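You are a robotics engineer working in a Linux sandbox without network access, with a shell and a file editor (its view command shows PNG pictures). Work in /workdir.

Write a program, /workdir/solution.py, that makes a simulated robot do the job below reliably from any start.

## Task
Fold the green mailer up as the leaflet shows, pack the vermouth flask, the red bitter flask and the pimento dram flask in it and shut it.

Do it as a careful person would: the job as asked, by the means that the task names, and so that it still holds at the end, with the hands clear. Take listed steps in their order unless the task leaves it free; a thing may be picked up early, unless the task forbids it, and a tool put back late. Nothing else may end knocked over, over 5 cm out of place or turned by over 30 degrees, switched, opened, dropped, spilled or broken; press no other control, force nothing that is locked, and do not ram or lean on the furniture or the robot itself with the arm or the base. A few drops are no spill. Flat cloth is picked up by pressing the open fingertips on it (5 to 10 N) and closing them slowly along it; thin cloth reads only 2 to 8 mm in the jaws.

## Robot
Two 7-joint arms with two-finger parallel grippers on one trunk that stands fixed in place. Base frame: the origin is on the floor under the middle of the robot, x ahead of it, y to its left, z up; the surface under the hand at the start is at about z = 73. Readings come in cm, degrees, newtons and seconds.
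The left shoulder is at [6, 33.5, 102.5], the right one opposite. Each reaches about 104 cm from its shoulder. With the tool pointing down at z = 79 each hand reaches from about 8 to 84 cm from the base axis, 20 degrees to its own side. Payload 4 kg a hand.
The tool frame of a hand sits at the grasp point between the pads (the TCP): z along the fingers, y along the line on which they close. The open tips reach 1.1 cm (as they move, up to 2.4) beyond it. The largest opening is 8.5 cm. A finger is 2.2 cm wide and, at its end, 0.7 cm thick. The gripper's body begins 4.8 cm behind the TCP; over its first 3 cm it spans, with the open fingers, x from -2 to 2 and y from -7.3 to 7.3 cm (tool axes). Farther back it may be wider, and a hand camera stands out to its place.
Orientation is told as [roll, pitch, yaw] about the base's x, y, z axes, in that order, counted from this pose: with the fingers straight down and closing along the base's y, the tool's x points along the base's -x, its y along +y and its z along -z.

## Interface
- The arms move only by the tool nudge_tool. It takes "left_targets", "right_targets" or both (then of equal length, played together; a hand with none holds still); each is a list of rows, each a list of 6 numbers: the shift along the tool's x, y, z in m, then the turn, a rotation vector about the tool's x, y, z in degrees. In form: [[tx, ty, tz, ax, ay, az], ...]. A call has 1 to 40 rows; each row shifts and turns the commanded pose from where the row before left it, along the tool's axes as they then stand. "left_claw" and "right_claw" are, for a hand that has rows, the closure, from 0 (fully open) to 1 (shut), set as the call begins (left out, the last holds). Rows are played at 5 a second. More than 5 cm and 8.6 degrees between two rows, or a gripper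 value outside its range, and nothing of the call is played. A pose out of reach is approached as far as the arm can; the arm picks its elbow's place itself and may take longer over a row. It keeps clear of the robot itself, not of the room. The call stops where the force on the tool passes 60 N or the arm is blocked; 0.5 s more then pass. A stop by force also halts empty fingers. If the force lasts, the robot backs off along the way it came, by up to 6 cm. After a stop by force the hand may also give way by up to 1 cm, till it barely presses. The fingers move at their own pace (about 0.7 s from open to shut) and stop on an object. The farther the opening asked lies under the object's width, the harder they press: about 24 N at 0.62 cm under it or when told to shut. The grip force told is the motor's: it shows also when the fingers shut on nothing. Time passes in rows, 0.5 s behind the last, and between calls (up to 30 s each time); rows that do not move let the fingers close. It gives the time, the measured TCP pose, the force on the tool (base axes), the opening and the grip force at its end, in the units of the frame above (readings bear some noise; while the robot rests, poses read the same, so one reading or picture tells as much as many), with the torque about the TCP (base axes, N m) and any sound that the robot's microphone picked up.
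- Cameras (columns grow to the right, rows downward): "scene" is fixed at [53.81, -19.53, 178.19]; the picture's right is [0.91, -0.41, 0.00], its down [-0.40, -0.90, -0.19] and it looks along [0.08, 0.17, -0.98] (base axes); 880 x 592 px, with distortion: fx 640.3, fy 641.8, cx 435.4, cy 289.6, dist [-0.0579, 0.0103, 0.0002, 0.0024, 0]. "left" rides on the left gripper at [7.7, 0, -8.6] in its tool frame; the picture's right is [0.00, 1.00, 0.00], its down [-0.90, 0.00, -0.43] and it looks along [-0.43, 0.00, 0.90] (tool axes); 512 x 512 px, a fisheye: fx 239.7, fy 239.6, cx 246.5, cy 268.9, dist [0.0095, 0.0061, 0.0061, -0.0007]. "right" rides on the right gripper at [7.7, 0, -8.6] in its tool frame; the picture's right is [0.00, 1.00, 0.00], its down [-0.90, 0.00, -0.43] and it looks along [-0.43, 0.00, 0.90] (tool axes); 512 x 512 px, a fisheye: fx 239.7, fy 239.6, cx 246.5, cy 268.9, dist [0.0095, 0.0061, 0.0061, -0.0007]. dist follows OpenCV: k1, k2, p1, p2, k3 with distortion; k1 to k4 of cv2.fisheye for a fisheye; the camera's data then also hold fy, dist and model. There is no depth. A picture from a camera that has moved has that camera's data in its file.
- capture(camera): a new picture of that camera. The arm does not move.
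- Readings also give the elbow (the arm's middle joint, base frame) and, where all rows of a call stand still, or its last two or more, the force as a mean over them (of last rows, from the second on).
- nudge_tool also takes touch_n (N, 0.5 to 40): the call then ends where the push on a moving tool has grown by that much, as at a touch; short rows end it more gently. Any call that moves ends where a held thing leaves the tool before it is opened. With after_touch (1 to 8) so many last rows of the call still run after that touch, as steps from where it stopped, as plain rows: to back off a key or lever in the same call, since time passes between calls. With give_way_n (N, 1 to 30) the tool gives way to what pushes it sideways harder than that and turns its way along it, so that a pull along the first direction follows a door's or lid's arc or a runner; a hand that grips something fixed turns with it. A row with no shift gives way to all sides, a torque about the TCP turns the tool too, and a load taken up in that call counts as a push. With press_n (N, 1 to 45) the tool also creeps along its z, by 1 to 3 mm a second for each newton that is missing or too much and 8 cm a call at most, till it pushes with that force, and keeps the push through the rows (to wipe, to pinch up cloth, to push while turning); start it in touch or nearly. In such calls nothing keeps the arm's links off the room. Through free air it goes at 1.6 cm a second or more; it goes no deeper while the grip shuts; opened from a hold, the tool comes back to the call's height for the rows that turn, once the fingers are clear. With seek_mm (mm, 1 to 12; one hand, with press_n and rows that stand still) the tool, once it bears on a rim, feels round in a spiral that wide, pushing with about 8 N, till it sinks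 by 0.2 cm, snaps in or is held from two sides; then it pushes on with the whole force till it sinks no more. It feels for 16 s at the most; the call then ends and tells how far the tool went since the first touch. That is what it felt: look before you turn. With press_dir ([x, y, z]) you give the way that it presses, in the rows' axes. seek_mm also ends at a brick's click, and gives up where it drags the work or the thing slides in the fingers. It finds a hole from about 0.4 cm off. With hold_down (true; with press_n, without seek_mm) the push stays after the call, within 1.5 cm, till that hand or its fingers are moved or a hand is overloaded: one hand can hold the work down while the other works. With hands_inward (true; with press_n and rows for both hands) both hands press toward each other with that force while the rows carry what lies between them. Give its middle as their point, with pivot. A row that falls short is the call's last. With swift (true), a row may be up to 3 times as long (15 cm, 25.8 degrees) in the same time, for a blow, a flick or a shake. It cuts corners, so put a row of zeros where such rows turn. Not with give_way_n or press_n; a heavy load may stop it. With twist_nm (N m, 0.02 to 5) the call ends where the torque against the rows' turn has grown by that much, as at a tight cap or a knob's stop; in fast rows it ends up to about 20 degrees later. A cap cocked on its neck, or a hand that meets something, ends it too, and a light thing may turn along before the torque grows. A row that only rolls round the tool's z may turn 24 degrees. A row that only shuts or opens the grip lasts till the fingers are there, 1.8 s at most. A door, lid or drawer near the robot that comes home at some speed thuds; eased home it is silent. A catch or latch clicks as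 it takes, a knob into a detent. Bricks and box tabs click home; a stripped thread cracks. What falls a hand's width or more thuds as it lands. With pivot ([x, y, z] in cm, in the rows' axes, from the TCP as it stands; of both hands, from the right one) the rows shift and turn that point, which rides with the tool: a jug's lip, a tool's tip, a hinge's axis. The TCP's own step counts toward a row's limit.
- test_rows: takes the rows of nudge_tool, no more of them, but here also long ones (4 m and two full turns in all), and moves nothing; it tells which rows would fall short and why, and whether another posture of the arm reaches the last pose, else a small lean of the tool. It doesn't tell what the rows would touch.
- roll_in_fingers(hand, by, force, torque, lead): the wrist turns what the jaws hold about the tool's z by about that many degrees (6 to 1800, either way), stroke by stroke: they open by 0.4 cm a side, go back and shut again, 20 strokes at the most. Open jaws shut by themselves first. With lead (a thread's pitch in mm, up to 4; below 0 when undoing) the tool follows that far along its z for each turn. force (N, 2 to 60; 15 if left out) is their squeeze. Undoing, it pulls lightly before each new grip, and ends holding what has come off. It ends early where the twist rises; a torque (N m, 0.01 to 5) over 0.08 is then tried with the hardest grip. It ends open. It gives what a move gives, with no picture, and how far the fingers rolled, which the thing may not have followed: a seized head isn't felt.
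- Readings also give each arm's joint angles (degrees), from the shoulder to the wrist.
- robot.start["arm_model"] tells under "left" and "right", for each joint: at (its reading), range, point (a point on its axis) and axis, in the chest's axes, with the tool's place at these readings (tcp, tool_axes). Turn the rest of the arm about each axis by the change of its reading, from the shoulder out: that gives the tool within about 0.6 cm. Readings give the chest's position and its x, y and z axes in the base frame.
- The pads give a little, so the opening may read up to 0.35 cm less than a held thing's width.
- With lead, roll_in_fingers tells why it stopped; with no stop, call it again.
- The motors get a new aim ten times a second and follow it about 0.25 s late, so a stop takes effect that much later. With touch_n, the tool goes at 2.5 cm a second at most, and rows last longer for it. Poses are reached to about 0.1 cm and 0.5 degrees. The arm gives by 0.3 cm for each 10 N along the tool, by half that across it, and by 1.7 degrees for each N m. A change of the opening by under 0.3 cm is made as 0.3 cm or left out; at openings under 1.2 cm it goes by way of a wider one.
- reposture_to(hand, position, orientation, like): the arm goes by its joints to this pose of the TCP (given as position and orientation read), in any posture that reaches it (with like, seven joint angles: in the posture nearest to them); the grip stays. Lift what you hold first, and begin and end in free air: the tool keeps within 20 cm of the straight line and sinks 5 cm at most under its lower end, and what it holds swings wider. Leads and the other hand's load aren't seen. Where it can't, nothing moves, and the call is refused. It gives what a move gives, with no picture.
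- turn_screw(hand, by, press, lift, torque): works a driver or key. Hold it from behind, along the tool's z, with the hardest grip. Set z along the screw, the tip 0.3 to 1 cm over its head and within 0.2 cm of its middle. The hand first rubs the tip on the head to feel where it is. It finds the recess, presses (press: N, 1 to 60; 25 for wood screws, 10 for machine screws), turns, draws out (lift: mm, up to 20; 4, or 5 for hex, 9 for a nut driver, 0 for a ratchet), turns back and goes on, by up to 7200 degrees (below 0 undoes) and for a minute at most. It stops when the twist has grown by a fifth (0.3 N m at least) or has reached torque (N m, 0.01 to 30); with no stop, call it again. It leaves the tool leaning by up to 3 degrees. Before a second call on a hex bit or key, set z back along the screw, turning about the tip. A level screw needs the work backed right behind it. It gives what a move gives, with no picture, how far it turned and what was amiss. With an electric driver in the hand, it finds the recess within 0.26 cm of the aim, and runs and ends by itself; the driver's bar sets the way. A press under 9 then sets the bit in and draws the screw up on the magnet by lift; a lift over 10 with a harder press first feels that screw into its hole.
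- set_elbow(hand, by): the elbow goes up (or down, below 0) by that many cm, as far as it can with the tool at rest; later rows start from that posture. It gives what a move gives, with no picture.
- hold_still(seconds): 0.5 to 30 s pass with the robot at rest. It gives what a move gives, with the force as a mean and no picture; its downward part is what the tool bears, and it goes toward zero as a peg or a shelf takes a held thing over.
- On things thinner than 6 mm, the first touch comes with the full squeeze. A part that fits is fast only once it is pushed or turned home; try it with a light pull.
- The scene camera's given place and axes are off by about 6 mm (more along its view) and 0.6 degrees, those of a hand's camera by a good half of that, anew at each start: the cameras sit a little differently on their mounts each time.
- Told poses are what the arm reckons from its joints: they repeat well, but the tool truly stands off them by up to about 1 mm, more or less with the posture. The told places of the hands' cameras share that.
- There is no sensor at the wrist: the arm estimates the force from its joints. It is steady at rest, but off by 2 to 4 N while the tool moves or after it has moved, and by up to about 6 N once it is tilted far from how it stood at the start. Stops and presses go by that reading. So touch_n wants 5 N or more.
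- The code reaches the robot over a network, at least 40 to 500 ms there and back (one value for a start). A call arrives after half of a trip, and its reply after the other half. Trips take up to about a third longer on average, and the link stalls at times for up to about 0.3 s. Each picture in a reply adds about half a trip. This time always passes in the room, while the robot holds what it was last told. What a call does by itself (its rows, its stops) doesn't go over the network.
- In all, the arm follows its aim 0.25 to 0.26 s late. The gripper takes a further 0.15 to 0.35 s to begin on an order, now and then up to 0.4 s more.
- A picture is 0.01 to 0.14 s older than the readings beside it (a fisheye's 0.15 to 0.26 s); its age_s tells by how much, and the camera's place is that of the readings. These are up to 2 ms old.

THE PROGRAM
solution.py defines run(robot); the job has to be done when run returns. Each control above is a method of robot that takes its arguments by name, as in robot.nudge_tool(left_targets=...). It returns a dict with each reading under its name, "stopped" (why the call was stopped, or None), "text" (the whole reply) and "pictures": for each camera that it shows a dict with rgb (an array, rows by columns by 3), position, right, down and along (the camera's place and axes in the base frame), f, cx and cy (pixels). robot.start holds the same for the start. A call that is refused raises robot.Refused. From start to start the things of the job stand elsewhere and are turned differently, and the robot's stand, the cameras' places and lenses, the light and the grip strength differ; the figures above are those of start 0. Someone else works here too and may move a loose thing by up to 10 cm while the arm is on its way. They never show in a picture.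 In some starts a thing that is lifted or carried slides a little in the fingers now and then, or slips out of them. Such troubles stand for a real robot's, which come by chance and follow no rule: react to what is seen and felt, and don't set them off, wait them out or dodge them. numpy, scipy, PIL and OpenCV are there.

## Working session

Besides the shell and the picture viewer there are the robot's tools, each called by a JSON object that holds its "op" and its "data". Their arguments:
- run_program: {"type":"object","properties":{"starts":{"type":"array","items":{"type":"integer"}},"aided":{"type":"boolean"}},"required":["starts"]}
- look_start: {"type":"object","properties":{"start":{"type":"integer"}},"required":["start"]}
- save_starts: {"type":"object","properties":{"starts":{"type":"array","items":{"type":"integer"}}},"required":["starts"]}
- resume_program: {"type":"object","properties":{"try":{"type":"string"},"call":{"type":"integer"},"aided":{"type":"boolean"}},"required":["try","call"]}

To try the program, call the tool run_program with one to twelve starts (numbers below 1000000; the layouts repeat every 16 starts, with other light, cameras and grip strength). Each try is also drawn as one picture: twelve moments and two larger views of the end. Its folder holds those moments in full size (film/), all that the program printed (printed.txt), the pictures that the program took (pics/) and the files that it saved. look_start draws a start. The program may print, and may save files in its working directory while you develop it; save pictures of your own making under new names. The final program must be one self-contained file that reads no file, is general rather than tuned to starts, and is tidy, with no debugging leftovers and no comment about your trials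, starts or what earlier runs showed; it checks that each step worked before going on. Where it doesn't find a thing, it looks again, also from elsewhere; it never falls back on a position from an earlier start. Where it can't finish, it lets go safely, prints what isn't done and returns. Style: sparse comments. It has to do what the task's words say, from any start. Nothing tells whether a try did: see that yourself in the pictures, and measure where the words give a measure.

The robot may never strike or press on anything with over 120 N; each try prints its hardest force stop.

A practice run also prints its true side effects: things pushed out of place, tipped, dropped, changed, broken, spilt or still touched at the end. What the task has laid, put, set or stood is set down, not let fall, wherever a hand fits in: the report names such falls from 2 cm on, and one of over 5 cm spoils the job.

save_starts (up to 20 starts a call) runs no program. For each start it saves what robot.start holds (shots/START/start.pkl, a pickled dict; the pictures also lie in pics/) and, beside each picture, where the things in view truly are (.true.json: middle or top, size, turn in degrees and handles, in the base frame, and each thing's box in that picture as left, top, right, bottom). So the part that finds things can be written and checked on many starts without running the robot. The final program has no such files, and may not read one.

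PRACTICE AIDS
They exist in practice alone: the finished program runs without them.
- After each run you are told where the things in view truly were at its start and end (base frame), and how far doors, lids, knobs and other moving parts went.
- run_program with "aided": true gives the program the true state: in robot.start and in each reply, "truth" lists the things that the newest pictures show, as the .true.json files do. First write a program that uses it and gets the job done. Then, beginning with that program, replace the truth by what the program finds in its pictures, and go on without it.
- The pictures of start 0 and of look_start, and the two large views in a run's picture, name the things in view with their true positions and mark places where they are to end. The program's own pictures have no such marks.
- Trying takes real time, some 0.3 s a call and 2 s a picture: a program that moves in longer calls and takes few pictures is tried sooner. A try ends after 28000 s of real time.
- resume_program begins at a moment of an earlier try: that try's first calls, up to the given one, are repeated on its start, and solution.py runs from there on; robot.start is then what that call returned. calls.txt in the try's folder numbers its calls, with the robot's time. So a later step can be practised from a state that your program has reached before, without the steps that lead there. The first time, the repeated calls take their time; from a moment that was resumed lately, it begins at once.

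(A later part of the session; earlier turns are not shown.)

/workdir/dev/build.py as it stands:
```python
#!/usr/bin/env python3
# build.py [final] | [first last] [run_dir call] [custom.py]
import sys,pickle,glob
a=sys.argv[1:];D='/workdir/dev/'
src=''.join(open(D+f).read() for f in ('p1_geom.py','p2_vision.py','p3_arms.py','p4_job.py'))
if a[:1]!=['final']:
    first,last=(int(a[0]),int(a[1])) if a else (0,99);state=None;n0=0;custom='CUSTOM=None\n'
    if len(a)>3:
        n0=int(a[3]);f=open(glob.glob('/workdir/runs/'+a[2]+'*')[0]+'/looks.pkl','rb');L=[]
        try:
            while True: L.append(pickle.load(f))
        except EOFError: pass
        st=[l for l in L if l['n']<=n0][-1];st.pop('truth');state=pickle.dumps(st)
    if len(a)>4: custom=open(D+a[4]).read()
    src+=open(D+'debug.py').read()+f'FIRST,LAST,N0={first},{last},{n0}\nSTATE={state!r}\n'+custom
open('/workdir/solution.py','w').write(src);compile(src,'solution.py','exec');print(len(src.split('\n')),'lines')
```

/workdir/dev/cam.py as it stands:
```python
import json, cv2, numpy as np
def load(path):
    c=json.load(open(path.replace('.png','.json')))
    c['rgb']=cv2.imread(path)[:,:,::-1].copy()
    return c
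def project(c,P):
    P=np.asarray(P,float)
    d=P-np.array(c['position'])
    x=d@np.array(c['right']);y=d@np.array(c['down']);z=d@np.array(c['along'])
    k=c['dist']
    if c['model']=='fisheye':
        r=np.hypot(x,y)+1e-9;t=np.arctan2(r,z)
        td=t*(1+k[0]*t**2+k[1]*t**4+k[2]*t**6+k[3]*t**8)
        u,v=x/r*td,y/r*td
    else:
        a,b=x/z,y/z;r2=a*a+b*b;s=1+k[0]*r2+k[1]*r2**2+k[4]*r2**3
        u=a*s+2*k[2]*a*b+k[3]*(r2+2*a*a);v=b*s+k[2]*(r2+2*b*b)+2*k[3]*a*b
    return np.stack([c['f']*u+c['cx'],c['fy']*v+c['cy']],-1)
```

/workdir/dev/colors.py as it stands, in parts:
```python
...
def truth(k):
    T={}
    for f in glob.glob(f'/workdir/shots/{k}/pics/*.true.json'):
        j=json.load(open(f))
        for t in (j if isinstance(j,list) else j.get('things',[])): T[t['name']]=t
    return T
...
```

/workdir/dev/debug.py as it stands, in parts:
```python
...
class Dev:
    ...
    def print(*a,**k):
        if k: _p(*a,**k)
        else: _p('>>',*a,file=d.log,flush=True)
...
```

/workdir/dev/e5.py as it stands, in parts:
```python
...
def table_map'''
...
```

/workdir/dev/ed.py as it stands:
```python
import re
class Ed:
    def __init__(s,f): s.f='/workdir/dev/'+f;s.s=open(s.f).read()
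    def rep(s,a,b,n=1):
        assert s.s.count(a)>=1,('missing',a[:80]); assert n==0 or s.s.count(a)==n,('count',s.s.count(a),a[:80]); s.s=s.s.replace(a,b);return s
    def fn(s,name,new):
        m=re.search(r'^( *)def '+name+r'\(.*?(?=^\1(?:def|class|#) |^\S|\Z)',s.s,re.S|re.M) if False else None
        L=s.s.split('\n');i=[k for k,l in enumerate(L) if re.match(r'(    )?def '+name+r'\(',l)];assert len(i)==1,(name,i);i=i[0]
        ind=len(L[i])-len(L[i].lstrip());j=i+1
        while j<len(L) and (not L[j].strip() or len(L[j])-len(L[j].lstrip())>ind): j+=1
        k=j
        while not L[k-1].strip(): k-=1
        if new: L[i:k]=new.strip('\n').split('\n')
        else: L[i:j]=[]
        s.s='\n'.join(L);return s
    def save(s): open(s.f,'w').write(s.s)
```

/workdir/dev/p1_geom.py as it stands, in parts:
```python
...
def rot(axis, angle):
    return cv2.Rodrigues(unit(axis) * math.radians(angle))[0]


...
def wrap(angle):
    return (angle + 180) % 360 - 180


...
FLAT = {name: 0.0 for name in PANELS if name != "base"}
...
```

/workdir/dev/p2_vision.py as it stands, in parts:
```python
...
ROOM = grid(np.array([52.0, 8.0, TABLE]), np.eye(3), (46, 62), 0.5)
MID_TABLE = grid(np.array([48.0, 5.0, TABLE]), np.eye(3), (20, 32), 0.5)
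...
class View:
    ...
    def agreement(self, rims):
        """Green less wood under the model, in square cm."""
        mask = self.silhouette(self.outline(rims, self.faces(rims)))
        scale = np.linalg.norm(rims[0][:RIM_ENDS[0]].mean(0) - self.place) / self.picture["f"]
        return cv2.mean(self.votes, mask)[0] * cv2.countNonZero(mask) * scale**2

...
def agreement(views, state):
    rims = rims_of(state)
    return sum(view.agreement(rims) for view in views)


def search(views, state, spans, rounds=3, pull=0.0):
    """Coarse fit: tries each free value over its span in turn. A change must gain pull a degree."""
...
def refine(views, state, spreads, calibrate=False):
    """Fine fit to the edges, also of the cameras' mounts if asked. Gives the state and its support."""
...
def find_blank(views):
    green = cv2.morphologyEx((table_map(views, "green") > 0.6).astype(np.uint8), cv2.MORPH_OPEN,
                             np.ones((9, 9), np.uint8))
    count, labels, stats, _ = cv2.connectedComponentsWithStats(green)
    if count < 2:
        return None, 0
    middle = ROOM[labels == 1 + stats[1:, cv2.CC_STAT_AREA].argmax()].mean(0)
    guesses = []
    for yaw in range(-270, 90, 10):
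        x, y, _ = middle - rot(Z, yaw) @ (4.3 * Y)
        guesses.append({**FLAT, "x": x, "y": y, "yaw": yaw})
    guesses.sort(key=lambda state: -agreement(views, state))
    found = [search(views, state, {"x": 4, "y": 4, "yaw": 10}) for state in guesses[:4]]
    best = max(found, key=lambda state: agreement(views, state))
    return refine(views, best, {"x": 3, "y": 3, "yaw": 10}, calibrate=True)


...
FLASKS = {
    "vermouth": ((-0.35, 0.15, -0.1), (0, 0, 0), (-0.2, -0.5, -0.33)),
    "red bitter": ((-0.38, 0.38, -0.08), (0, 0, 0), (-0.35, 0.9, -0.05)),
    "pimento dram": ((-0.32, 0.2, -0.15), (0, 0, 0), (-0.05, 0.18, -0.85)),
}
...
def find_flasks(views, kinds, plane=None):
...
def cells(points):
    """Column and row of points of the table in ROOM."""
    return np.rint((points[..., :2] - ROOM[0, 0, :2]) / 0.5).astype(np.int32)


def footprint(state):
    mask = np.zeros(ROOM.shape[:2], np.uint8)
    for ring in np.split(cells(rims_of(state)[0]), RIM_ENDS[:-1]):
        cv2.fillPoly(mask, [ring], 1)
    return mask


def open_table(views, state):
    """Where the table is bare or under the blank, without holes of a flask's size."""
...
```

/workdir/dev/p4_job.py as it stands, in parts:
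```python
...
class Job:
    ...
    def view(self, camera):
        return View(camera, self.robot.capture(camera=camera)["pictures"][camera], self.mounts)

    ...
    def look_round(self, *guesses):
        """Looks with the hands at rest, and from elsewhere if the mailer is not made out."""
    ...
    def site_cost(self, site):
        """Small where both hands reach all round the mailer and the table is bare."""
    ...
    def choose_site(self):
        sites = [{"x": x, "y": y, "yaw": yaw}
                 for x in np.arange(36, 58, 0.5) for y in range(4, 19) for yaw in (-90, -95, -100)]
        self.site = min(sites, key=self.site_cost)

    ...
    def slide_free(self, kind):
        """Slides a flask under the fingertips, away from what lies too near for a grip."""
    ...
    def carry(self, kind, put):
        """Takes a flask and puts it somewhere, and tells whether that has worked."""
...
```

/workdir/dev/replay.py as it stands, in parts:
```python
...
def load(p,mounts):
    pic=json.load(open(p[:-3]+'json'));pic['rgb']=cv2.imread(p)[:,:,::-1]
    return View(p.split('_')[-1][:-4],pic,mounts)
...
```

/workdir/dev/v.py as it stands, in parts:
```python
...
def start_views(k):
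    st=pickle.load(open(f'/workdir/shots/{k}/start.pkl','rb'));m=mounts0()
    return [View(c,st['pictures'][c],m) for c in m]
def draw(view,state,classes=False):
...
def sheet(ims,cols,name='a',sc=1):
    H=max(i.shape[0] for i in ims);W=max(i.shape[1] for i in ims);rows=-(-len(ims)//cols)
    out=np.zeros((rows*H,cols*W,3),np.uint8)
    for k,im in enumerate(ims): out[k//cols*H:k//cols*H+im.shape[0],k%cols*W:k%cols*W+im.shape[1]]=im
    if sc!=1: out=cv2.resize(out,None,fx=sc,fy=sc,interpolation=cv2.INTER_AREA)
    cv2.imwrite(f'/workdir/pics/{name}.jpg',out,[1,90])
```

{"op": "resume_program", "data": {"try": "058_start115", "call": 24, "aided": true}}

```text
start 115: the program ran to its end; ended at 125 s after 49 calls; force stops 0; side effects: none; picture: runs/059_start115/film.png
truly, at the start (base frame, cm): green mailer middle [36.9, 20.9, 73.1], turned -112.0 degrees; vermouth flask middle [43.8, -6.4, 74.1], turned 133.0 degrees; green mailer inside top [37.3, 20.7, 73.3], turned -112.0 degrees; red bitter flask middle [46.8, -18.0, 74.1], turned 126.0 degrees; pimento dram flask middle [59.6, -9.4, 74.1], turned -52.0 degrees; green mailer left back ear middle [49.3, 29.0, 73.1], turned to 0.0 degrees (shut 90.0, open 0.0); green mailer left lid wing middle [57.0, 24.5, 73.1], turned to 0.0 degrees (shut 90.0, open 0.0); green mailer left wall top middle [42.7, 35.5, 73.1], turned to 0.0 degrees (shut 90.0, open 0.0); green mailer left inner wall middle [43.8, 38.3, 73.1], turned to 0.0 degrees (shut 90.0, open 0.0); green mailer left outer wall middle [41.6, 32.6, 73.1], turned to -0.0 degrees (shut 90.0, open 0.0); green mailer back wall middle [45.0, 17.7, 73.1], turned to -0.0 degrees (shut 90.0, open 0.0); green mailer lid middle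 [52.9, 14.6, 73.1], turned to -0.0 degrees (shut 90.0, open 0.0); green mailer tuck flap middle [60.4, 11.6, 73.1], turned to -0.0 degrees (shut 90.0, open 0.0); green mailer left front ear middle [33.5, 35.3, 73.1], turned to -0.0 degrees (shut 90.0, open 0.0); leaflet middle [79.6, 10.6, 86.3], turned -97.0 degrees; green mailer front wall middle [28.9, 24.1, 73.1], turned to 0.0 degrees (shut 90.0, open 0.0)
truly, at the end (base frame, cm): green mailer middle [39.1, 18.2, 73.2], turned -91.0 degrees; vermouth flask middle [52.9, -8.3, 74.1], turned 128.0 degrees; green mailer inside top [39.5, 18.2, 73.3], turned -91.0 degrees; red bitter flask middle [46.8, -18.0, 74.1], turned 126.0 degrees; pimento dram flask middle [59.6, -9.4, 74.1], turned -52.0 degrees; green mailer right inner wall middle [38.7, -0.5, 73.1], turned to 0.0 degrees (shut 90.0, open 0.0); green mailer left inner wall middle [39.4, 36.9, 73.2], turned to 0.1 degrees (shut 90.0, open 0.0); green mailer left wall top middle [39.4, 33.9, 73.2], turned to -0.1 degrees (shut 90.0, open 0.0); green mailer right wall top middle [38.8, 2.5, 73.2], turned to -0.0 degrees (shut 90.0, open 0.0); green mailer left outer wall middle [39.3, 30.8, 73.2], turned to 0.0 degrees (shut 90.0, open 0.0); green mailer right outer wall middle [38.8, 5.6, 73.2], turned to 0.0 degrees (shut 90.0, open 0.0); green mailer left front ear middle [30.8, 30.4, 73.2], turned to 0.0 degrees (shut 90.0, open 0.0); green mailer right front ear middle [30.3, 6.3, 73.2], turned to 0.0 degrees (shut 90.0, open 0.0); green mailer right back ear middle [47.4, 5.9, 73.2], turned to 0.0 degrees (shut 90.0, open 0.0); green mailer left back ear middle [47.8, 30.1, 73.2], turned to 0.0 degrees (shut 90.0, open 0.0); green mailer right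 lid wing middle [56.2, 7.2, 73.2], turned to 0.0 degrees (shut 90.0, open 0.0)
truly, parts that move: green mailer left back ear turns from 90 (shut) to 0 (open) degrees: 0 at the start, 0 to 0 on the way, 0 at the end; green mailer left lid wing turns from 90 (shut) to 0 (open) degrees: 0 at the start, 0 to 0 on the way, 0 at the end; green mailer left wall top turns from 90 (shut) to 0 (open) degrees: 0 at the start, -0.1 to 0 on the way, -0.1 at the end; green mailer left inner wall turns from 90 (shut) to 0 (open) degrees: 0 at the start, 0 to 0.1 on the way, 0.1 at the end; green mailer left outer wall turns from 90 (shut) to 0 (open) degrees: -0 at the start, -0 to -0 on the way, 0 at the end; green mailer back wall turns from 90 (shut) to 0 (open) degrees: -0 at the start, -0 to -0 on the way, -0 at the end; green mailer lid turns from 90 (shut) to 0 (open) degrees: -0 at the start, -0 to -0 on the way, -0 at the end; green mailer tuck flap turns from 90 (shut) to 0 (open) degrees: -0 at the start, -0 to -0 on the way, -0 at the end
```

```bash
cd /workdir; d=$(ls -d runs/* | tail -1); echo $d; cut -c1-170 $d/log.txt | grep -E '>>|##|==|slide_free|[VRP]\(' | head -50
```

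```text
runs/059_start115
28 look:728 cap box(36.9,20.9,73.1 y-112 t0) V(52.9,-8.3,74.1 y128 t0) R(46.8,-18.0,74.1 y126 t0) P(59.6,-9.4,74.1 y-52 t0)
## look n=30 t=0 sup 0.98 err 0.19,-0.15,0.8 
## look n=34 t=58 sup 0.98 err 0.22,-0.10,0.8 
## look n=42 t=71 sup 0.99 err 0.20,-0.17,0.2 
## look n=46 t=76 sup 0.98 err 0.24,-0.13,0.2 
## look n=54 t=88 sup 0.98 err 0.13,-0.16,0.6 
## look n=58 t=93 sup 0.98 err 0.17,-0.11,0.7 
## look n=66 t=105 sup 0.99 err 0.14,-0.13,0.2 
## calibrate n=76 t=124 sup 0.99 err -0.05,0.07,-0.3 
==== END at 76
```

```bash
cd /workdir/dev; cat > c115.py <<'EOF'
def CUSTOM(job):
    job.look_round()
    for _ in range(3):
        if job.carry('vermouth', job.park): break
EOF
python3 build.py 99 99 058_start115 27 c115.py
```

```text
1676 lines
```

{"op": "resume_program", "data": {"try": "058_start115", "call": 24, "aided": true}}

```text
start 115: the program ran to its end; ended at 129 s after 40 calls; force stops 0; side effects: none; picture: runs/060_start115/film.png
truly, at the start (base frame, cm): green mailer middle [36.9, 20.9, 73.1], turned -112.0 degrees; vermouth flask middle [43.8, -6.4, 74.1], turned 133.0 degrees; green mailer inside top [37.3, 20.7, 73.3], turned -112.0 degrees; red bitter flask middle [46.8, -18.0, 74.1], turned 126.0 degrees; pimento dram flask middle [59.6, -9.4, 74.1], turned -52.0 degrees; green mailer left back ear middle [49.3, 29.0, 73.1], turned to 0.0 degrees (shut 90.0, open 0.0); green mailer left lid wing middle [57.0, 24.5, 73.1], turned to 0.0 degrees (shut 90.0, open 0.0); green mailer left wall top middle [42.7, 35.5, 73.1], turned to 0.0 degrees (shut 90.0, open 0.0); green mailer left inner wall middle [43.8, 38.3, 73.1], turned to 0.0 degrees (shut 90.0, open 0.0); green mailer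 left outer wall middle [41.6, 32.6, 73.1], turned to -0.0 degrees (shut 90.0, open 0.0); green mailer back wall middle [45.0, 17.7, 73.1], turned to -0.0 degrees (shut 90.0, open 0.0); green mailer lid middle [52.9, 14.6, 73.1], turned to -0.0 degrees (shut 90.0, open 0.0); green mailer tuck flap middle [60.4, 11.6, 73.1], turned to -0.0 degrees (shut 90.0, open 0.0); green mailer left front ear middle [33.5, 35.3, 73.1], turned to -0.0 degrees (shut 90.0, open 0.0); leaflet middle [79.6, 10.6, 86.3], turned -97.0 degrees; green mailer front wall middle [28.9, 24.1, 73.1], turned to 0.0 degrees (shut 90.0, open 0.0)
truly, at the end (base frame, cm): green mailer middle [36.9, 20.9, 73.1], turned -112.0 degrees; vermouth flask middle [58.7, -20.0, 74.1], turned -90.0 degrees; green mailer inside top [37.3, 20.7, 73.3], turned -112.0 degrees; red bitter flask middle [46.8, -18.0, 74.1], turned 126.0 degrees; pimento dram flask middle [59.6, -9.4, 74.1], turned -52.0 degrees; green mailer left front ear middle [33.5, 35.3, 73.1], turned to -0.0 degrees (shut 90.0, open 0.0); green mailer left inner wall middle [43.8, 38.3, 73.1], turned to 0.0 degrees (shut 90.0, open 0.0); green mailer left wall top middle [42.7, 35.5, 73.1], turned to 0.0 degrees (shut 90.0, open 0.0); green mailer left outer wall middle [41.6, 32.6, 73.1], turned to -0.0 degrees (shut 90.0, open 0.0); green mailer left back ear middle [49.3, 29.0, 73.1], turned to 0.0 degrees (shut 90.0, open 0.0); green mailer front wall middle [28.9, 24.1, 73.1], turned to 0.0 degrees (shut 90.0, open 0.0); green mailer right lid wing middle [49.1, 4.6, 73.1], turned to 0.0 degrees (shut 90.0, open 0.0); green mailer back wall middle [45.0, 17.7, 73.1], turned to -0.0 degrees (shut 90.0, open 0.0); green mailer left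 lid wing middle [57.0, 24.5, 73.1], turned to 0.0 degrees (shut 90.0, open 0.0); green mailer tuck flap middle [60.4, 11.6, 73.1], turned to -0.0 degrees (shut 90.0, open 0.0); green mailer right back ear middle [40.4, 6.5, 73.1], turned to 0.0 degrees (shut 90.0, open 0.0)
truly, parts that move: green mailer left back ear turns from 90 (shut) to 0 (open) degrees: 0 at the start, 0 to 0 on the way, 0 at the end; green mailer left lid wing turns from 90 (shut) to 0 (open) degrees: 0 at the start, 0 to 0 on the way, 0 at the end; green mailer left wall top turns from 90 (shut) to 0 (open) degrees: 0 at the start, 0 to 0 on the way, 0 at the end; green mailer left inner wall turns from 90 (shut) to 0 (open) degrees: 0 at the start, 0 to 0 on the way, 0 at the end; green mailer left outer wall turns from 90 (shut) to 0 (open) degrees: -0 at the start, -0 to -0 on the way, -0 at the end; green mailer back wall turns from 90 (shut) to 0 (open) degrees: -0 at the start, -0 to -0 on the way, -0 at the end; green mailer lid turns from 90 (shut) to 0 (open) degrees: -0 at the start, -0 to -0 on the way, -0 at the end; green mailer tuck flap turns from 90 (shut) to 0 (open) degrees: -0 at the start, -0 to -0 on the way, -0 at the end
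```

```bash
cd /workdir; d=$(ls -d runs/* | tail -1); echo $d; cut -c1-170 $d/log.txt | head -50
```

```text
runs/060_start115
28 look:728 cap box(36.9,20.9,73.1 y-112 t0) V(52.9,-8.3,74.1 y128 t0) R(46.8,-18.0,74.1 y126 t0) P(59.6,-9.4,74.1 y-52 t0)
## look n=30 t=0 sup 0.98 err 0.18,-0.16,0.8 
31 stand_up:832 r 22.7,8.8,22.8 f-0,-0,1 w6.6 |  
35 take:1049 r 20.7,26.0,10.0 f-0,-1,1 w6.6 |  
37 take:1058 r 21.0,25.1,5.3 f1,0,1 w6.6 |  
38 take:1059 r 21.0,25.1,3.8 f-0,-1,3 w6.6 |  TOUCH
39 slide_free:1027 r 21.1,25.2,10.0 f-1,-1,0 w6.6 |  
41 slide_free:1036 r 21.0,25.1,4.9 f1,-0,1 w0.0 |  
42 slide_free:1037 r 21.0,25.1,4.6 f3,-2,8 w0.0 |  
43 slide_free:1038 r 20.4,21.5,4.6 f-0,4,6 w0.0 | V(49.8,-6.4,74.1 y128 t0) 
44 slide_free:1039 r 20.4,21.1,5.2 f-0,2,-0 w0.0 |  
>> vermouth flask: there was no room for the fingers
45 withdraw:848 r 20.4,21.2,12.3 f1,-1,-0 w0.0 |  
46 withdraw:852 r 20.5,21.2,24.9 f0,1,-1 w0.0 |  
47 rest_upright:836 r 21.8,6.7,24.3 f-1,2,-0 w0.0 |  
48 rest_upright:837 r 22.9,8.9,22.6 f1,1,1 w0.0 |  
## look n=51 t=92 sup 0.98 err 0.19,-0.15,0.8 
52 stand_up:832 r 22.8,8.9,22.6 f0,1,1 w0.0 |  
56 take:1049 r 20.4,22.4,9.8 f1,-2,1 w6.5 |  
58 take:1049 r 20.2,21.2,10.0 f0,0,2 w6.5 |  
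60 take:1058 r 20.4,21.4,5.2 f-0,1,1 w6.5 |  
61 take:1059 r 20.4,21.4,3.0 f-0,0,1 w6.5 |  
62 take:1062 r 20.5,21.4,3.0 f-1,0,1 w4.0 g43 |  
63 lift_flask:1083 r 20.5,21.4,6.2 f-1,-1,-1 w4.0 g44 | V(49.6,-6.1,77.3 y127 t0) 
64 park:1110 r 30.2,34.8,5.0 f-1,0,1 w4.0 g43 | V(58.7,-20.0,76.1 y-91 t0) 
65 set_down:1090 r 30.2,34.8,3.0 f1,-0,2 w4.0 g44 | V(58.7,-20.0,74.1 y-90 t0) TOUCH
66 set_down:1098 r 30.2,34.8,3.0 f0,-0,2 w6.0 |  
67 set_down:1099 r 30.2,34.7,13.0 f0,0,-0 w6.0 |  
==== END at 67
```

{"op": "save_starts", "data": {"starts": [1008,1009,1010,1011,1012,1013,1014,1015,1016,1017,1018,1019,1020,1021,1022,1023,1024,1025,1026,1027]}}

```text
shots/1008: start.pkl, pics/000_scene.true.json, pics/000_right.true.json, pics/000_left.true.json
shots/1009: start.pkl, pics/000_scene.true.json, pics/000_right.true.json, pics/000_left.true.json
shots/1010: start.pkl, pics/000_scene.true.json, pics/000_right.true.json, pics/000_left.true.json
shots/1011: start.pkl, pics/000_scene.true.json, pics/000_right.true.json, pics/000_left.true.json
shots/1012: start.pkl, pics/000_scene.true.json, pics/000_right.true.json, pics/000_left.true.json
shots/1013: start.pkl, pics/000_scene.true.json, pics/000_right.true.json, pics/000_left.true.json
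shots/1014: start.pkl, pics/000_scene.true.json, pics/000_right.true.json, pics/000_left.true.json
shots/1015: start.pkl, pics/000_scene.true.json, pics/000_right.true.json, pics/000_left.true.json
shots/1016: start.pkl, pics/000_scene.true.json, pics/000_right.true.json, pics/000_left.true.json
shots/1017: start.pkl, pics/000_scene.true.json, pics/000_right.true.json, pics/000_left.true.json
shots/1018: start.pkl, pics/000_scene.true.json, pics/000_right.true.json, pics/000_left.true.json
shots/1019: start.pkl, pics/000_scene.true.json, pics/000_right.true.json, pics/000_left.true.json
shots/1020: start.pkl, pics/000_scene.true.json, pics/000_right.true.json, pics/000_left.true.json
shots/1021: start.pkl, pics/000_scene.true.json, pics/000_right.true.json, pics/000_left.true.json
shots/1022: start.pkl, pics/000_scene.true.json, pics/000_right.true.json, pics/000_left.true.json
shots/1023: start.pkl, pics/000_scene.true.json, pics/000_right.true.json, pics/000_left.true.json
shots/1024: start.pkl, pics/000_scene.true.json, pics/000_right.true.json, pics/000_left.true.json
shots/1025: start.pkl, pics/000_scene.true.json, pics/000_right.true.json, pics/000_left.true.json
shots/1026: start.pkl, pics/000_scene.true.json, pics/000_right.true.json, pics/000_left.true.json
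shots/1027: start.pkl, pics/000_scene.true.json, pics/000_right.true.json, pics/000_left.true.json
```

```bash
cd /workdir; cp dev/p4_job.py dev/p4_job.v060
ls shots | tr '\n' ' '; ls shots/1008 shots/1008/pics; sed -n 1,25p dev/colors.py
```

```text
0 1 10 1008 1009 1010 1011 1012 1013 1014 1015 1016 1017 1018 1019 1020 1021 1022 1023 1024 1025 1026 1027 11 12 13 14 15 2 3 4 5 6 7 8 9 shots/1008:
pics
start.pkl

shots/1008/pics:
000_left.json
000_left.png
000_left.true.json
000_right.json
000_right.png
000_right.true.json
000_scene.json
000_scene.png
000_scene.true.json
import sys,json,glob,cv2,numpy as np,pickle
sys.path.insert(0,'/workdir/dev')
from cam import *
np.set_printoptions(precision=2,suppress=True,linewidth=200)
def truth(k):
    T={}
    for f in glob.glob(f'/workdir/shots/{k}/pics/*.true.json'):
        j=json.load(open(f))
        for t in (j if isinstance(j,list) else j.get('things',[])): T[t['name']]=t
    return T
if __name__=='__main__':
  for k in range(16):
    st=pickle.load(open(f'shots/{k}/start.pkl','rb'));T=truth(k);m=T['green mailer'];a=np.radians(m['yaw'])
    B=np.array([[np.cos(a),-np.sin(a),0],[np.sin(a),np.cos(a),0],[0,0,1]]);o=''
    for n in ('scene','left'):
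        c=st['pictures'][n];im=cv2.blur(c['rgb'],(3,3)).astype(float)+4
        for P in (np.mgrid[-8:8:9j,-9:9:9j,0:0:1j].reshape(3,-1).T,np.array([(s*x,y,0) for s in(-1,1) for x in (16,18,20) for y in (13,15,17,19)])):
            uv=project(c,P@B.T+m['centre']).astype(int);uv=np.clip(uv,0,np.array(im.shape[1::-1])-1)
            p=np.median(im[uv[:,1],uv[:,0]],0);o+=' G%3d a%5.2f b%5.2f |'%(p[1],np.log(p[0]/p[1]),np.log(p[2]/p[1]))
    print('%2d'%k,o)
```

{"op": "save_starts", "data": {"starts": [1028,1029,1030,1031,1032,1033,1034,1035,1036,1037,1038,1039,1040,1041,1042,1043,1044,1045,1046,1047]}}

```text
shots/1028: start.pkl, pics/000_scene.true.json, pics/000_right.true.json, pics/000_left.true.json
shots/1029: start.pkl, pics/000_scene.true.json, pics/000_right.true.json, pics/000_left.true.json
shots/1030: start.pkl, pics/000_scene.true.json, pics/000_right.true.json, pics/000_left.true.json
shots/1031: start.pkl, pics/000_scene.true.json, pics/000_right.true.json, pics/000_left.true.json
shots/1032: start.pkl, pics/000_scene.true.json, pics/000_right.true.json, pics/000_left.true.json
shots/1033: start.pkl, pics/000_scene.true.json, pics/000_right.true.json, pics/000_left.true.json
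shots/1034: start.pkl, pics/000_scene.true.json, pics/000_right.true.json, pics/000_left.true.json
shots/1035: start.pkl, pics/000_scene.true.json, pics/000_right.true.json, pics/000_left.true.json
shots/1036: start.pkl, pics/000_scene.true.json, pics/000_right.true.json, pics/000_left.true.json
shots/1037: start.pkl, pics/000_scene.true.json, pics/000_right.true.json, pics/000_left.true.json
shots/1038: start.pkl, pics/000_scene.true.json, pics/000_right.true.json, pics/000_left.true.json
shots/1039: start.pkl, pics/000_scene.true.json, pics/000_right.true.json, pics/000_left.true.json
shots/1040: start.pkl, pics/000_scene.true.json, pics/000_right.true.json, pics/000_left.true.json
shots/1041: start.pkl, pics/000_scene.true.json, pics/000_right.true.json, pics/000_left.true.json
shots/1042: start.pkl, pics/000_scene.true.json, pics/000_right.true.json, pics/000_left.true.json
shots/1043: start.pkl, pics/000_scene.true.json, pics/000_right.true.json, pics/000_left.true.json
shots/1044: start.pkl, pics/000_scene.true.json, pics/000_right.true.json, pics/000_left.true.json
shots/1045: start.pkl, pics/000_scene.true.json, pics/000_right.true.json, pics/000_left.true.json
shots/1046: start.pkl, pics/000_scene.true.json, pics/000_right.true.json, pics/000_left.true.json
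shots/1047: start.pkl, pics/000_scene.true.json, pics/000_right.true.json, pics/000_left.true.json
```

{"op": "save_starts", "data": {"starts": [1048,1049,1050,1051,1052,1053,1054,1055,1056,1057,1058,1059,1060,1061,1062,1063,1064,1065,1066,1067]}}

```text
shots/1048: start.pkl, pics/000_scene.true.json, pics/000_right.true.json, pics/000_left.true.json
shots/1049: start.pkl, pics/000_scene.true.json, pics/000_right.true.json, pics/000_left.true.json
shots/1050: start.pkl, pics/000_scene.true.json, pics/000_right.true.json, pics/000_left.true.json
shots/1051: start.pkl, pics/000_scene.true.json, pics/000_right.true.json, pics/000_left.true.json
shots/1052: start.pkl, pics/000_scene.true.json, pics/000_right.true.json, pics/000_left.true.json
shots/1053: start.pkl, pics/000_scene.true.json, pics/000_right.true.json, pics/000_left.true.json
shots/1054: start.pkl, pics/000_scene.true.json, pics/000_right.true.json, pics/000_left.true.json
shots/1055: start.pkl, pics/000_scene.true.json, pics/000_right.true.json, pics/000_left.true.json
shots/1056: start.pkl, pics/000_scene.true.json, pics/000_right.true.json, pics/000_left.true.json
shots/1057: start.pkl, pics/000_scene.true.json, pics/000_right.true.json, pics/000_left.true.json
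shots/1058: start.pkl, pics/000_scene.true.json, pics/000_right.true.json, pics/000_left.true.json
shots/1059: start.pkl, pics/000_scene.true.json, pics/000_right.true.json, pics/000_left.true.json
shots/1060: start.pkl, pics/000_scene.true.json, pics/000_right.true.json, pics/000_left.true.json
shots/1061: start.pkl, pics/000_scene.true.json, pics/000_right.true.json, pics/000_left.true.json
shots/1062: start.pkl, pics/000_scene.true.json, pics/000_right.true.json, pics/000_left.true.json
shots/1063: start.pkl, pics/000_scene.true.json, pics/000_right.true.json, pics/000_left.true.json
shots/1064: start.pkl, pics/000_scene.true.json, pics/000_right.true.json, pics/000_left.true.json
shots/1065: start.pkl, pics/000_scene.true.json, pics/000_right.true.json, pics/000_left.true.json
shots/1066: start.pkl, pics/000_scene.true.json, pics/000_right.true.json, pics/000_left.true.json
shots/1067: start.pkl, pics/000_scene.true.json, pics/000_right.true.json, pics/000_left.true.json
```

```bash
cd /workdir/dev; cat > sv.py <<'EOF'
from replay import *
cv2.setNumThreads(1)
ks=sorted(int(os.path.basename(d)) for d in glob.glob('/workdir/shots/*'))[int(sys.argv[1])::2];R={}
for k in ks:
    V=start_views(k);T=truth(k);m=T['green mailer']
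    st,sup=find_blank(V);F=find_flasks(V,FLASKS);t=open_table(V,st)
    j=Job.__new__(Job);j.table=t;j.choose_site()
    fe=[(F[n][0],np.linalg.norm(F[n][1][:2]-T[n+' flask']['centre'][:2])) if n in F else (0,0) for n in FLASKS]
    rows=cells(np.array([[0,y,0] for y in range(-24,-4)]))[:,1];near=np.median([ROOM[0,t[r].argmax(),0] for r in rows])
    R[k]=dict(sup=sup,err=(st['x']-m['centre'][0],st['y']-m['centre'][1],wrap(st['yaw']-m['yaw'])),fs=min(f[0] for f in fe),fe=max(f[1] for f in fe),site=j.site,cost=j.site_cost(j.site),
      minx=ROOM[t>0][:,0].min(),near=near,miny=ROOM[t>0][:,1].min(),table=t)
pickle.dump(R,open('sv%s.pkl'%sys.argv[1],'wb'))
EOF
(OMP_NUM_THREADS=1 timeout 560 python3 sv.py 0 &  OMP_NUM_THREADS=1 timeout 560 python3 sv.py 1; wait); cat > sv2.py <<'EOF'
import pickle,numpy as np
R={**pickle.load(open('sv0.pkl','rb')),**pickle.load(open('sv1.pkl','rb'))}
for L in range(16):
    r=[R[k] for k in sorted(R) if k%16==L]
    print(L,'sup>%.2f err<%.2f fs>%.2f fe<%.1f'%(min(x['sup'] for x in r),max(max(map(abs,x['err'][:2])) for x in r),min(x['fs'] for x in r),max(x['fe'] for x in r)),'near',*['%.0f'%x['near'] for x in r],'miny',*['%.0f'%x['miny'] for x in r],'site',*['%.0f,%d,%d'%tuple(x['site'].values()) for x in r],'cost<%.0f'%max(x['cost'] for x in r))
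EOF
python3 sv2.py
```

```text
0 sup>0.23 err<8.35 fs>0.87 fe<0.9 near 40 40 40 40 40 miny -36 -35 -36 -35 -36 site 54,4,-100 53,5,-100 53,5,-100 54,4,-100 54,4,-100 cost<4
1 sup>0.98 err<0.51 fs>0.90 fe<0.8 near 24 24 25 25 25 miny -35 -35 -36 -36 -35 site 43,13,-90 42,13,-90 43,13,-90 43,13,-90 44,13,-90 cost<1
2 sup>0.98 err<0.34 fs>0.87 fe<0.5 near 30 30 30 30 30 miny -40 -40 -40 -40 -40 site 44,13,-90 44,13,-90 44,13,-90 44,13,-90 44,13,-90 cost<0
3 sup>0.97 err<0.20 fs>0.90 fe<0.4 near 24 25 25 25 25 miny -30 -30 -30 -30 -30 site 40,18,-90 40,18,-90 40,18,-90 40,18,-90 40,18,-90 cost<8
4 sup>0.98 err<0.26 fs>0.88 fe<0.6 near 20 20 20 20 20 miny -25 -26 -26 -26 -26 site 39,18,-90 39,18,-90 39,18,-90 39,18,-90 39,18,-90 cost<9
5 sup>0.95 err<0.32 fs>0.90 fe<0.7 near 20 20 20 20 20 miny -46 -46 -45 -46 -46 site 42,17,-90 42,17,-90 42,17,-90 42,17,-90 42,17,-90 cost<2
6 sup>0.98 err<0.47 fs>0.89 fe<0.7 near 25 25 24 25 25 miny -30 -30 -30 -30 -30 site 44,13,-90 44,13,-90 44,13,-90 44,13,-90 44,13,-90 cost<0
7 sup>0.98 err<0.44 fs>0.87 fe<0.5 near 20 20 20 20 20 miny -35 -35 -36 -36 -36 site 41,18,-90 41,18,-90 41,18,-90 41,18,-90 41,18,-90 cost<3
8 sup>0.96 err<0.40 fs>0.86 fe<0.9 near 30 30 30 30 30 miny -40 -40 -40 -41 -40 site 44,13,-90 44,13,-90 44,13,-90 44,13,-90 44,13,-90 cost<0
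9 sup>0.98 err<0.55 fs>0.89 fe<0.7 near 20 20 20 20 20 miny -36 -35 -35 -35 -35 site 44,13,-90 44,13,-90 44,13,-90 44,13,-90 44,13,-90 cost<0
10 sup>0.96 err<0.56 fs>0.89 fe<0.6 near 25 25 25 24 24 miny -30 -30 -30 -30 -30 site 43,13,-90 43,13,-90 43,13,-90 42,13,-90 43,13,-90 cost<1
11 sup>0.98 err<0.40 fs>0.90 fe<0.5 near 25 24 24 24 25 miny -30 -30 -30 -30 -30 site 44,13,-90 44,13,-90 44,13,-90 44,13,-90 44,13,-90 cost<0
12 sup>0.98 err<0.30 fs>0.89 fe<0.6 near 25 25 25 25 miny -40 -40 -40 -40 site 42,16,-90 42,16,-90 42,16,-90 42,16,-90 cost<1
13 sup>0.99 err<0.38 fs>0.91 fe<0.4 near 25 24 24 25 miny -40 -40 -40 -40 site 44,13,-90 44,13,-90 44,13,-90 44,13,-90 cost<0
14 sup>0.98 err<0.38 fs>0.89 fe<0.6 near 24 24 24 24 miny -30 -30 -30 -30 site 41,18,-90 41,18,-90 41,18,-90 41,18,-90 cost<2
15 sup>0.97 err<0.45 fs>0.91 fe<0.9 near 24 24 24 25 miny -40 -40 -40 -40 site 42,16,-90 42,16,-90 42,16,-90 42,13,-90 cost<1
```

```bash
cd /workdir/dev; cat > sv3.py <<'EOF'
from replay import *
R={**pickle.load(open('sv0.pkl','rb')),**pickle.load(open('sv1.pkl','rb'))}
for k in R:
    if R[k]['sup']<0.9:
        print(k,R[k]['sup'],R[k]['err']);V=start_views(k);st,sup=find_blank(V)
        sheet([draw(v,st,False) for v in V]+[draw(v,None,True) for v in V],3,sc=0.6)
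EOF
python3 sv3.py
```

```text
1024 0.23972602739726026 (np.float64(8.271849809768156), np.float64(8.349671894468244), np.float64(-126.79580702594777))
1040 0.24232081911262798 (np.float64(8.13729676604131), np.float64(8.266451684612118), np.float64(-126.98527315679715))
1056 0.23217550274223034 (np.float64(7.898865839990918), np.float64(7.7573263069435185), np.float64(-126.29271421482716))
```

View /workdir/pics/a.jpg

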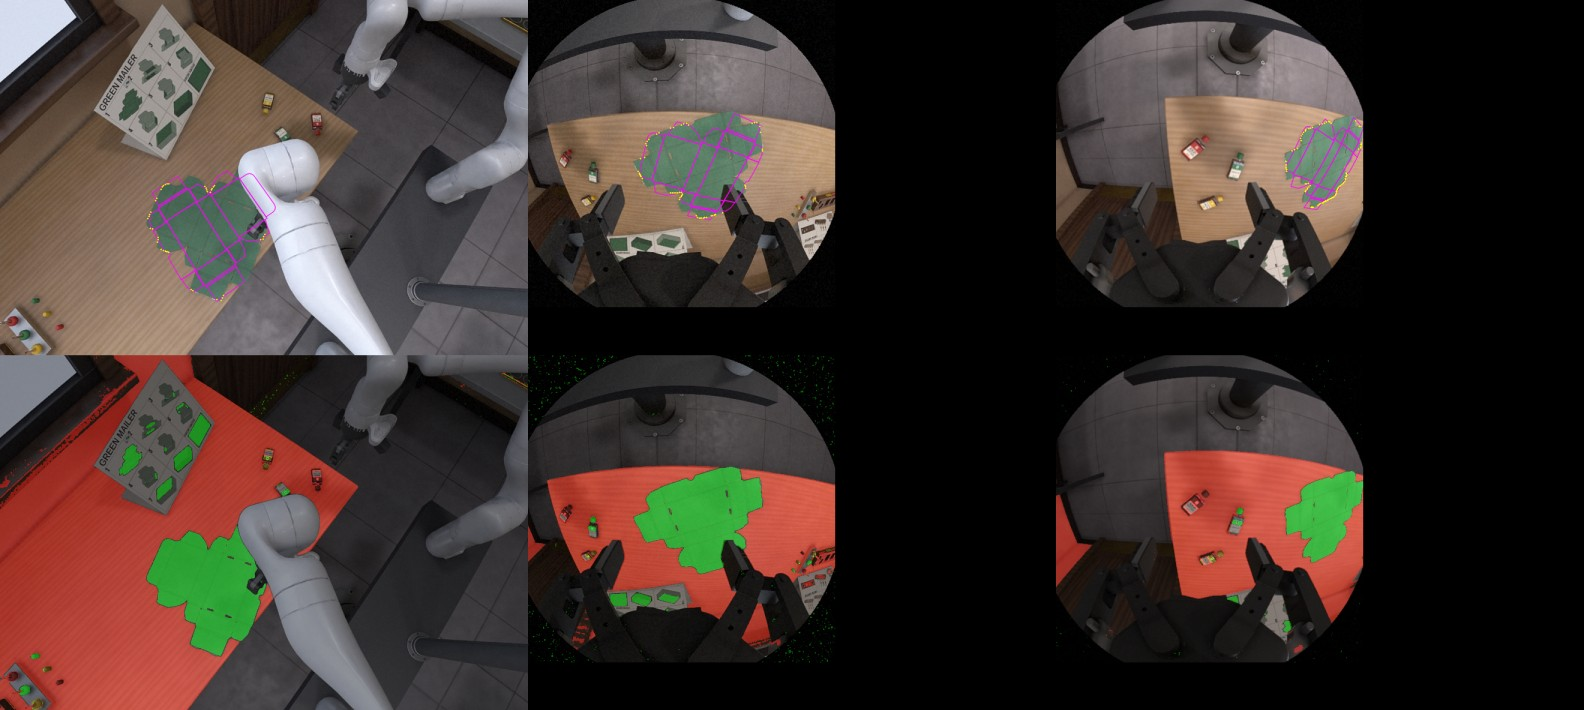

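```bash
cd /workdir/dev; cat > sv4.py <<'EOF'
from replay import *
for k in (1024,1008):
    views=start_views(k);m=truth(k)['green mailer']
    green = cv2.morphologyEx((table_map(views, "green") > 0.6).astype(np.uint8), cv2.MORPH_OPEN,np.ones((9, 9), np.uint8))
    count, labels, stats, _ = cv2.connectedComponentsWithStats(green);middle = ROOM[labels == 1 + stats[1:, cv2.CC_STAT_AREA].argmax()].mean(0)
    tr={**FLAT,'x':m['centre'][0],'y':m['centre'][1],'yaw':m['yaw']};fp=footprint(tr)
    print(k,'true yaw',m['yaw'],'mid',middle,'true mid',ROOM[fp>0].mean(0),rot(Z,-m['yaw'])@(ROOM[fp>0].mean(0)-m['centre']),'area',stats[1:,4],fp.sum(),'true agr',agreement(views,tr))
    G=[]
    for yaw in range(-270, 90, 10):
        x, y, _ = middle - rot(Z, yaw) @ (4.3 * Y);g={**FLAT, "x": x, "y": y, "yaw": yaw};G.append((round(agreement(views,g)),yaw,g))
    G.sort(key=lambda g:-g[0])
    for a,yaw,g in G[:8]:
        s=search(views,g,{"x": 4, "y": 4, "yaw": 10});print(yaw,a,round(agreement(views,s)),np.round([s['x'],s['y'],s['yaw']],1))
EOF
python3 sv4.py
```

```text
1024 true yaw -71.0 mid [59.62 25.6  73.  ] true mid [59.23 24.57 73.  ] [ 0.    5.74 -0.1 ] area [5081   89] 4760 true agr 2623.0483519593854
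-190 2545 2630 [  60.9   31.5 -194.3]
-200 2490 2635 [  61.7   31.6 -197.5]
-180 2471 2607 [  59.3   31.3 -188.2]
50 2457 2496 [64.3 22.2 54.3]
-70 2438 2702 [ 54.   23.7 -71. ]
60 2427 2490 [64.9 22.4 56.5]
40 2382 2487 [63.8 22.1 52.1]
-80 2361 2701 [ 53.9  23.7 -71.1]
1008 true yaw -71.0 mid [58.7  24.29 73.  ] true mid [59.23 24.57 73.  ] [ 0.    5.74 -0.1 ] area [  85 4961] 4760 true agr 2412.22482589567
50 2353 2392 [63.4 21.3 54. ]
60 2337 2389 [63.3 21.4 54.7]
-190 2333 2419 [  59.7   30.5 -192.5]
-70 2296 2426 [ 53.5  22.8 -72.1]
-180 2293 2406 [  58.3   30.3 -188.2]
40 2273 2389 [63.2 21.  53. ]
-200 2267 2417 [  60.8   30.3 -197.5]
-80 2208 2428 [ 53.4  22.6 -71.9]
```

```bash
cd /workdir/dev; cat > e7.py <<'EOF'
from ed import Ed
e=Ed('p2_vision.py')
e.rep('''    guesses = []
    for yaw in range(-270, 90, 10):
        x, y, _ = middle - rot(Z, yaw) @ (4.3 * Y)
        guesses.append({**FLAT, "x": x, "y": y, "yaw": yaw})
    guesses.sort(key=lambda state: -agreement(views, state))
    found = [search(views, state, {"x": 4, "y": 4, "yaw": 10}) for state in guesses[:4]]
    best = max(found, key=lambda state: agreement(views, state))
    return refine(views, best, {"x": 3, "y": 3, "yaw": 10}, calibrate=True)
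''','''
    def turned(yaw):
        x, y, _ = middle - rot(Z, yaw) @ (5.7 * Y)
        return {**FLAT, "x": x, "y": y, "yaw": yaw}

    def misfit(state):
        return -agreement(views, state)

    # The outline looks much the same after a third of a turn; only its edges tell.
    guesses = [min(map(turned, range(yaw, yaw + 60, 10)), key=misfit) for yaw in range(-270, 90, 60)]
    for state in sorted((search(views, guess, {"x": 4, "y": 4, "yaw": 10}) for guess in guesses), key=misfit):
        views[0].mounts.update({view.camera: np.zeros(6) for view in views})
        state, support = refine(views, state, {"x": 3, "y": 3, "yaw": 10}, calibrate=True)
        if support > 0.8:
            break
    return state, support
''')
e.save()
EOF
python3 e7.py; awk 'length>110' p?_*.py; (OMP_NUM_THREADS=1 timeout 560 python3 sv.py 0 &  OMP_NUM_THREADS=1 timeout 560 python3 sv.py 1; wait); python3 sv2.py | cut -c1-42 | paste - -; python3 build.py final; cp p2_vision.py p2_vision.v061; cp p4_job.py p4_job.v061
```

```text
0 sup>0.98 err<0.47 fs>0.87 fe<0.6 near 40	1 sup>0.98 err<0.51 fs>0.90 fe<0.8 near 24
2 sup>0.98 err<0.34 fs>0.87 fe<0.5 near 30	3 sup>0.97 err<0.20 fs>0.90 fe<0.4 near 24
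4 sup>0.98 err<0.26 fs>0.88 fe<0.6 near 20	5 sup>0.95 err<0.32 fs>0.90 fe<0.7 near 20
6 sup>0.98 err<0.47 fs>0.89 fe<0.7 near 25	7 sup>0.98 err<0.44 fs>0.87 fe<0.5 near 20
8 sup>0.96 err<0.40 fs>0.86 fe<0.9 near 30	9 sup>0.98 err<0.55 fs>0.89 fe<0.7 near 20
10 sup>0.96 err<0.56 fs>0.89 fe<0.6 near 2	11 sup>0.98 err<0.40 fs>0.90 fe<0.5 near 2
12 sup>0.98 err<0.30 fs>0.89 fe<0.6 near 2	13 sup>0.99 err<0.38 fs>0.91 fe<0.4 near 2
14 sup>0.98 err<0.38 fs>0.89 fe<0.6 near 2	15 sup>0.97 err<0.44 fs>0.91 fe<0.9 near 2
1588 lines
```

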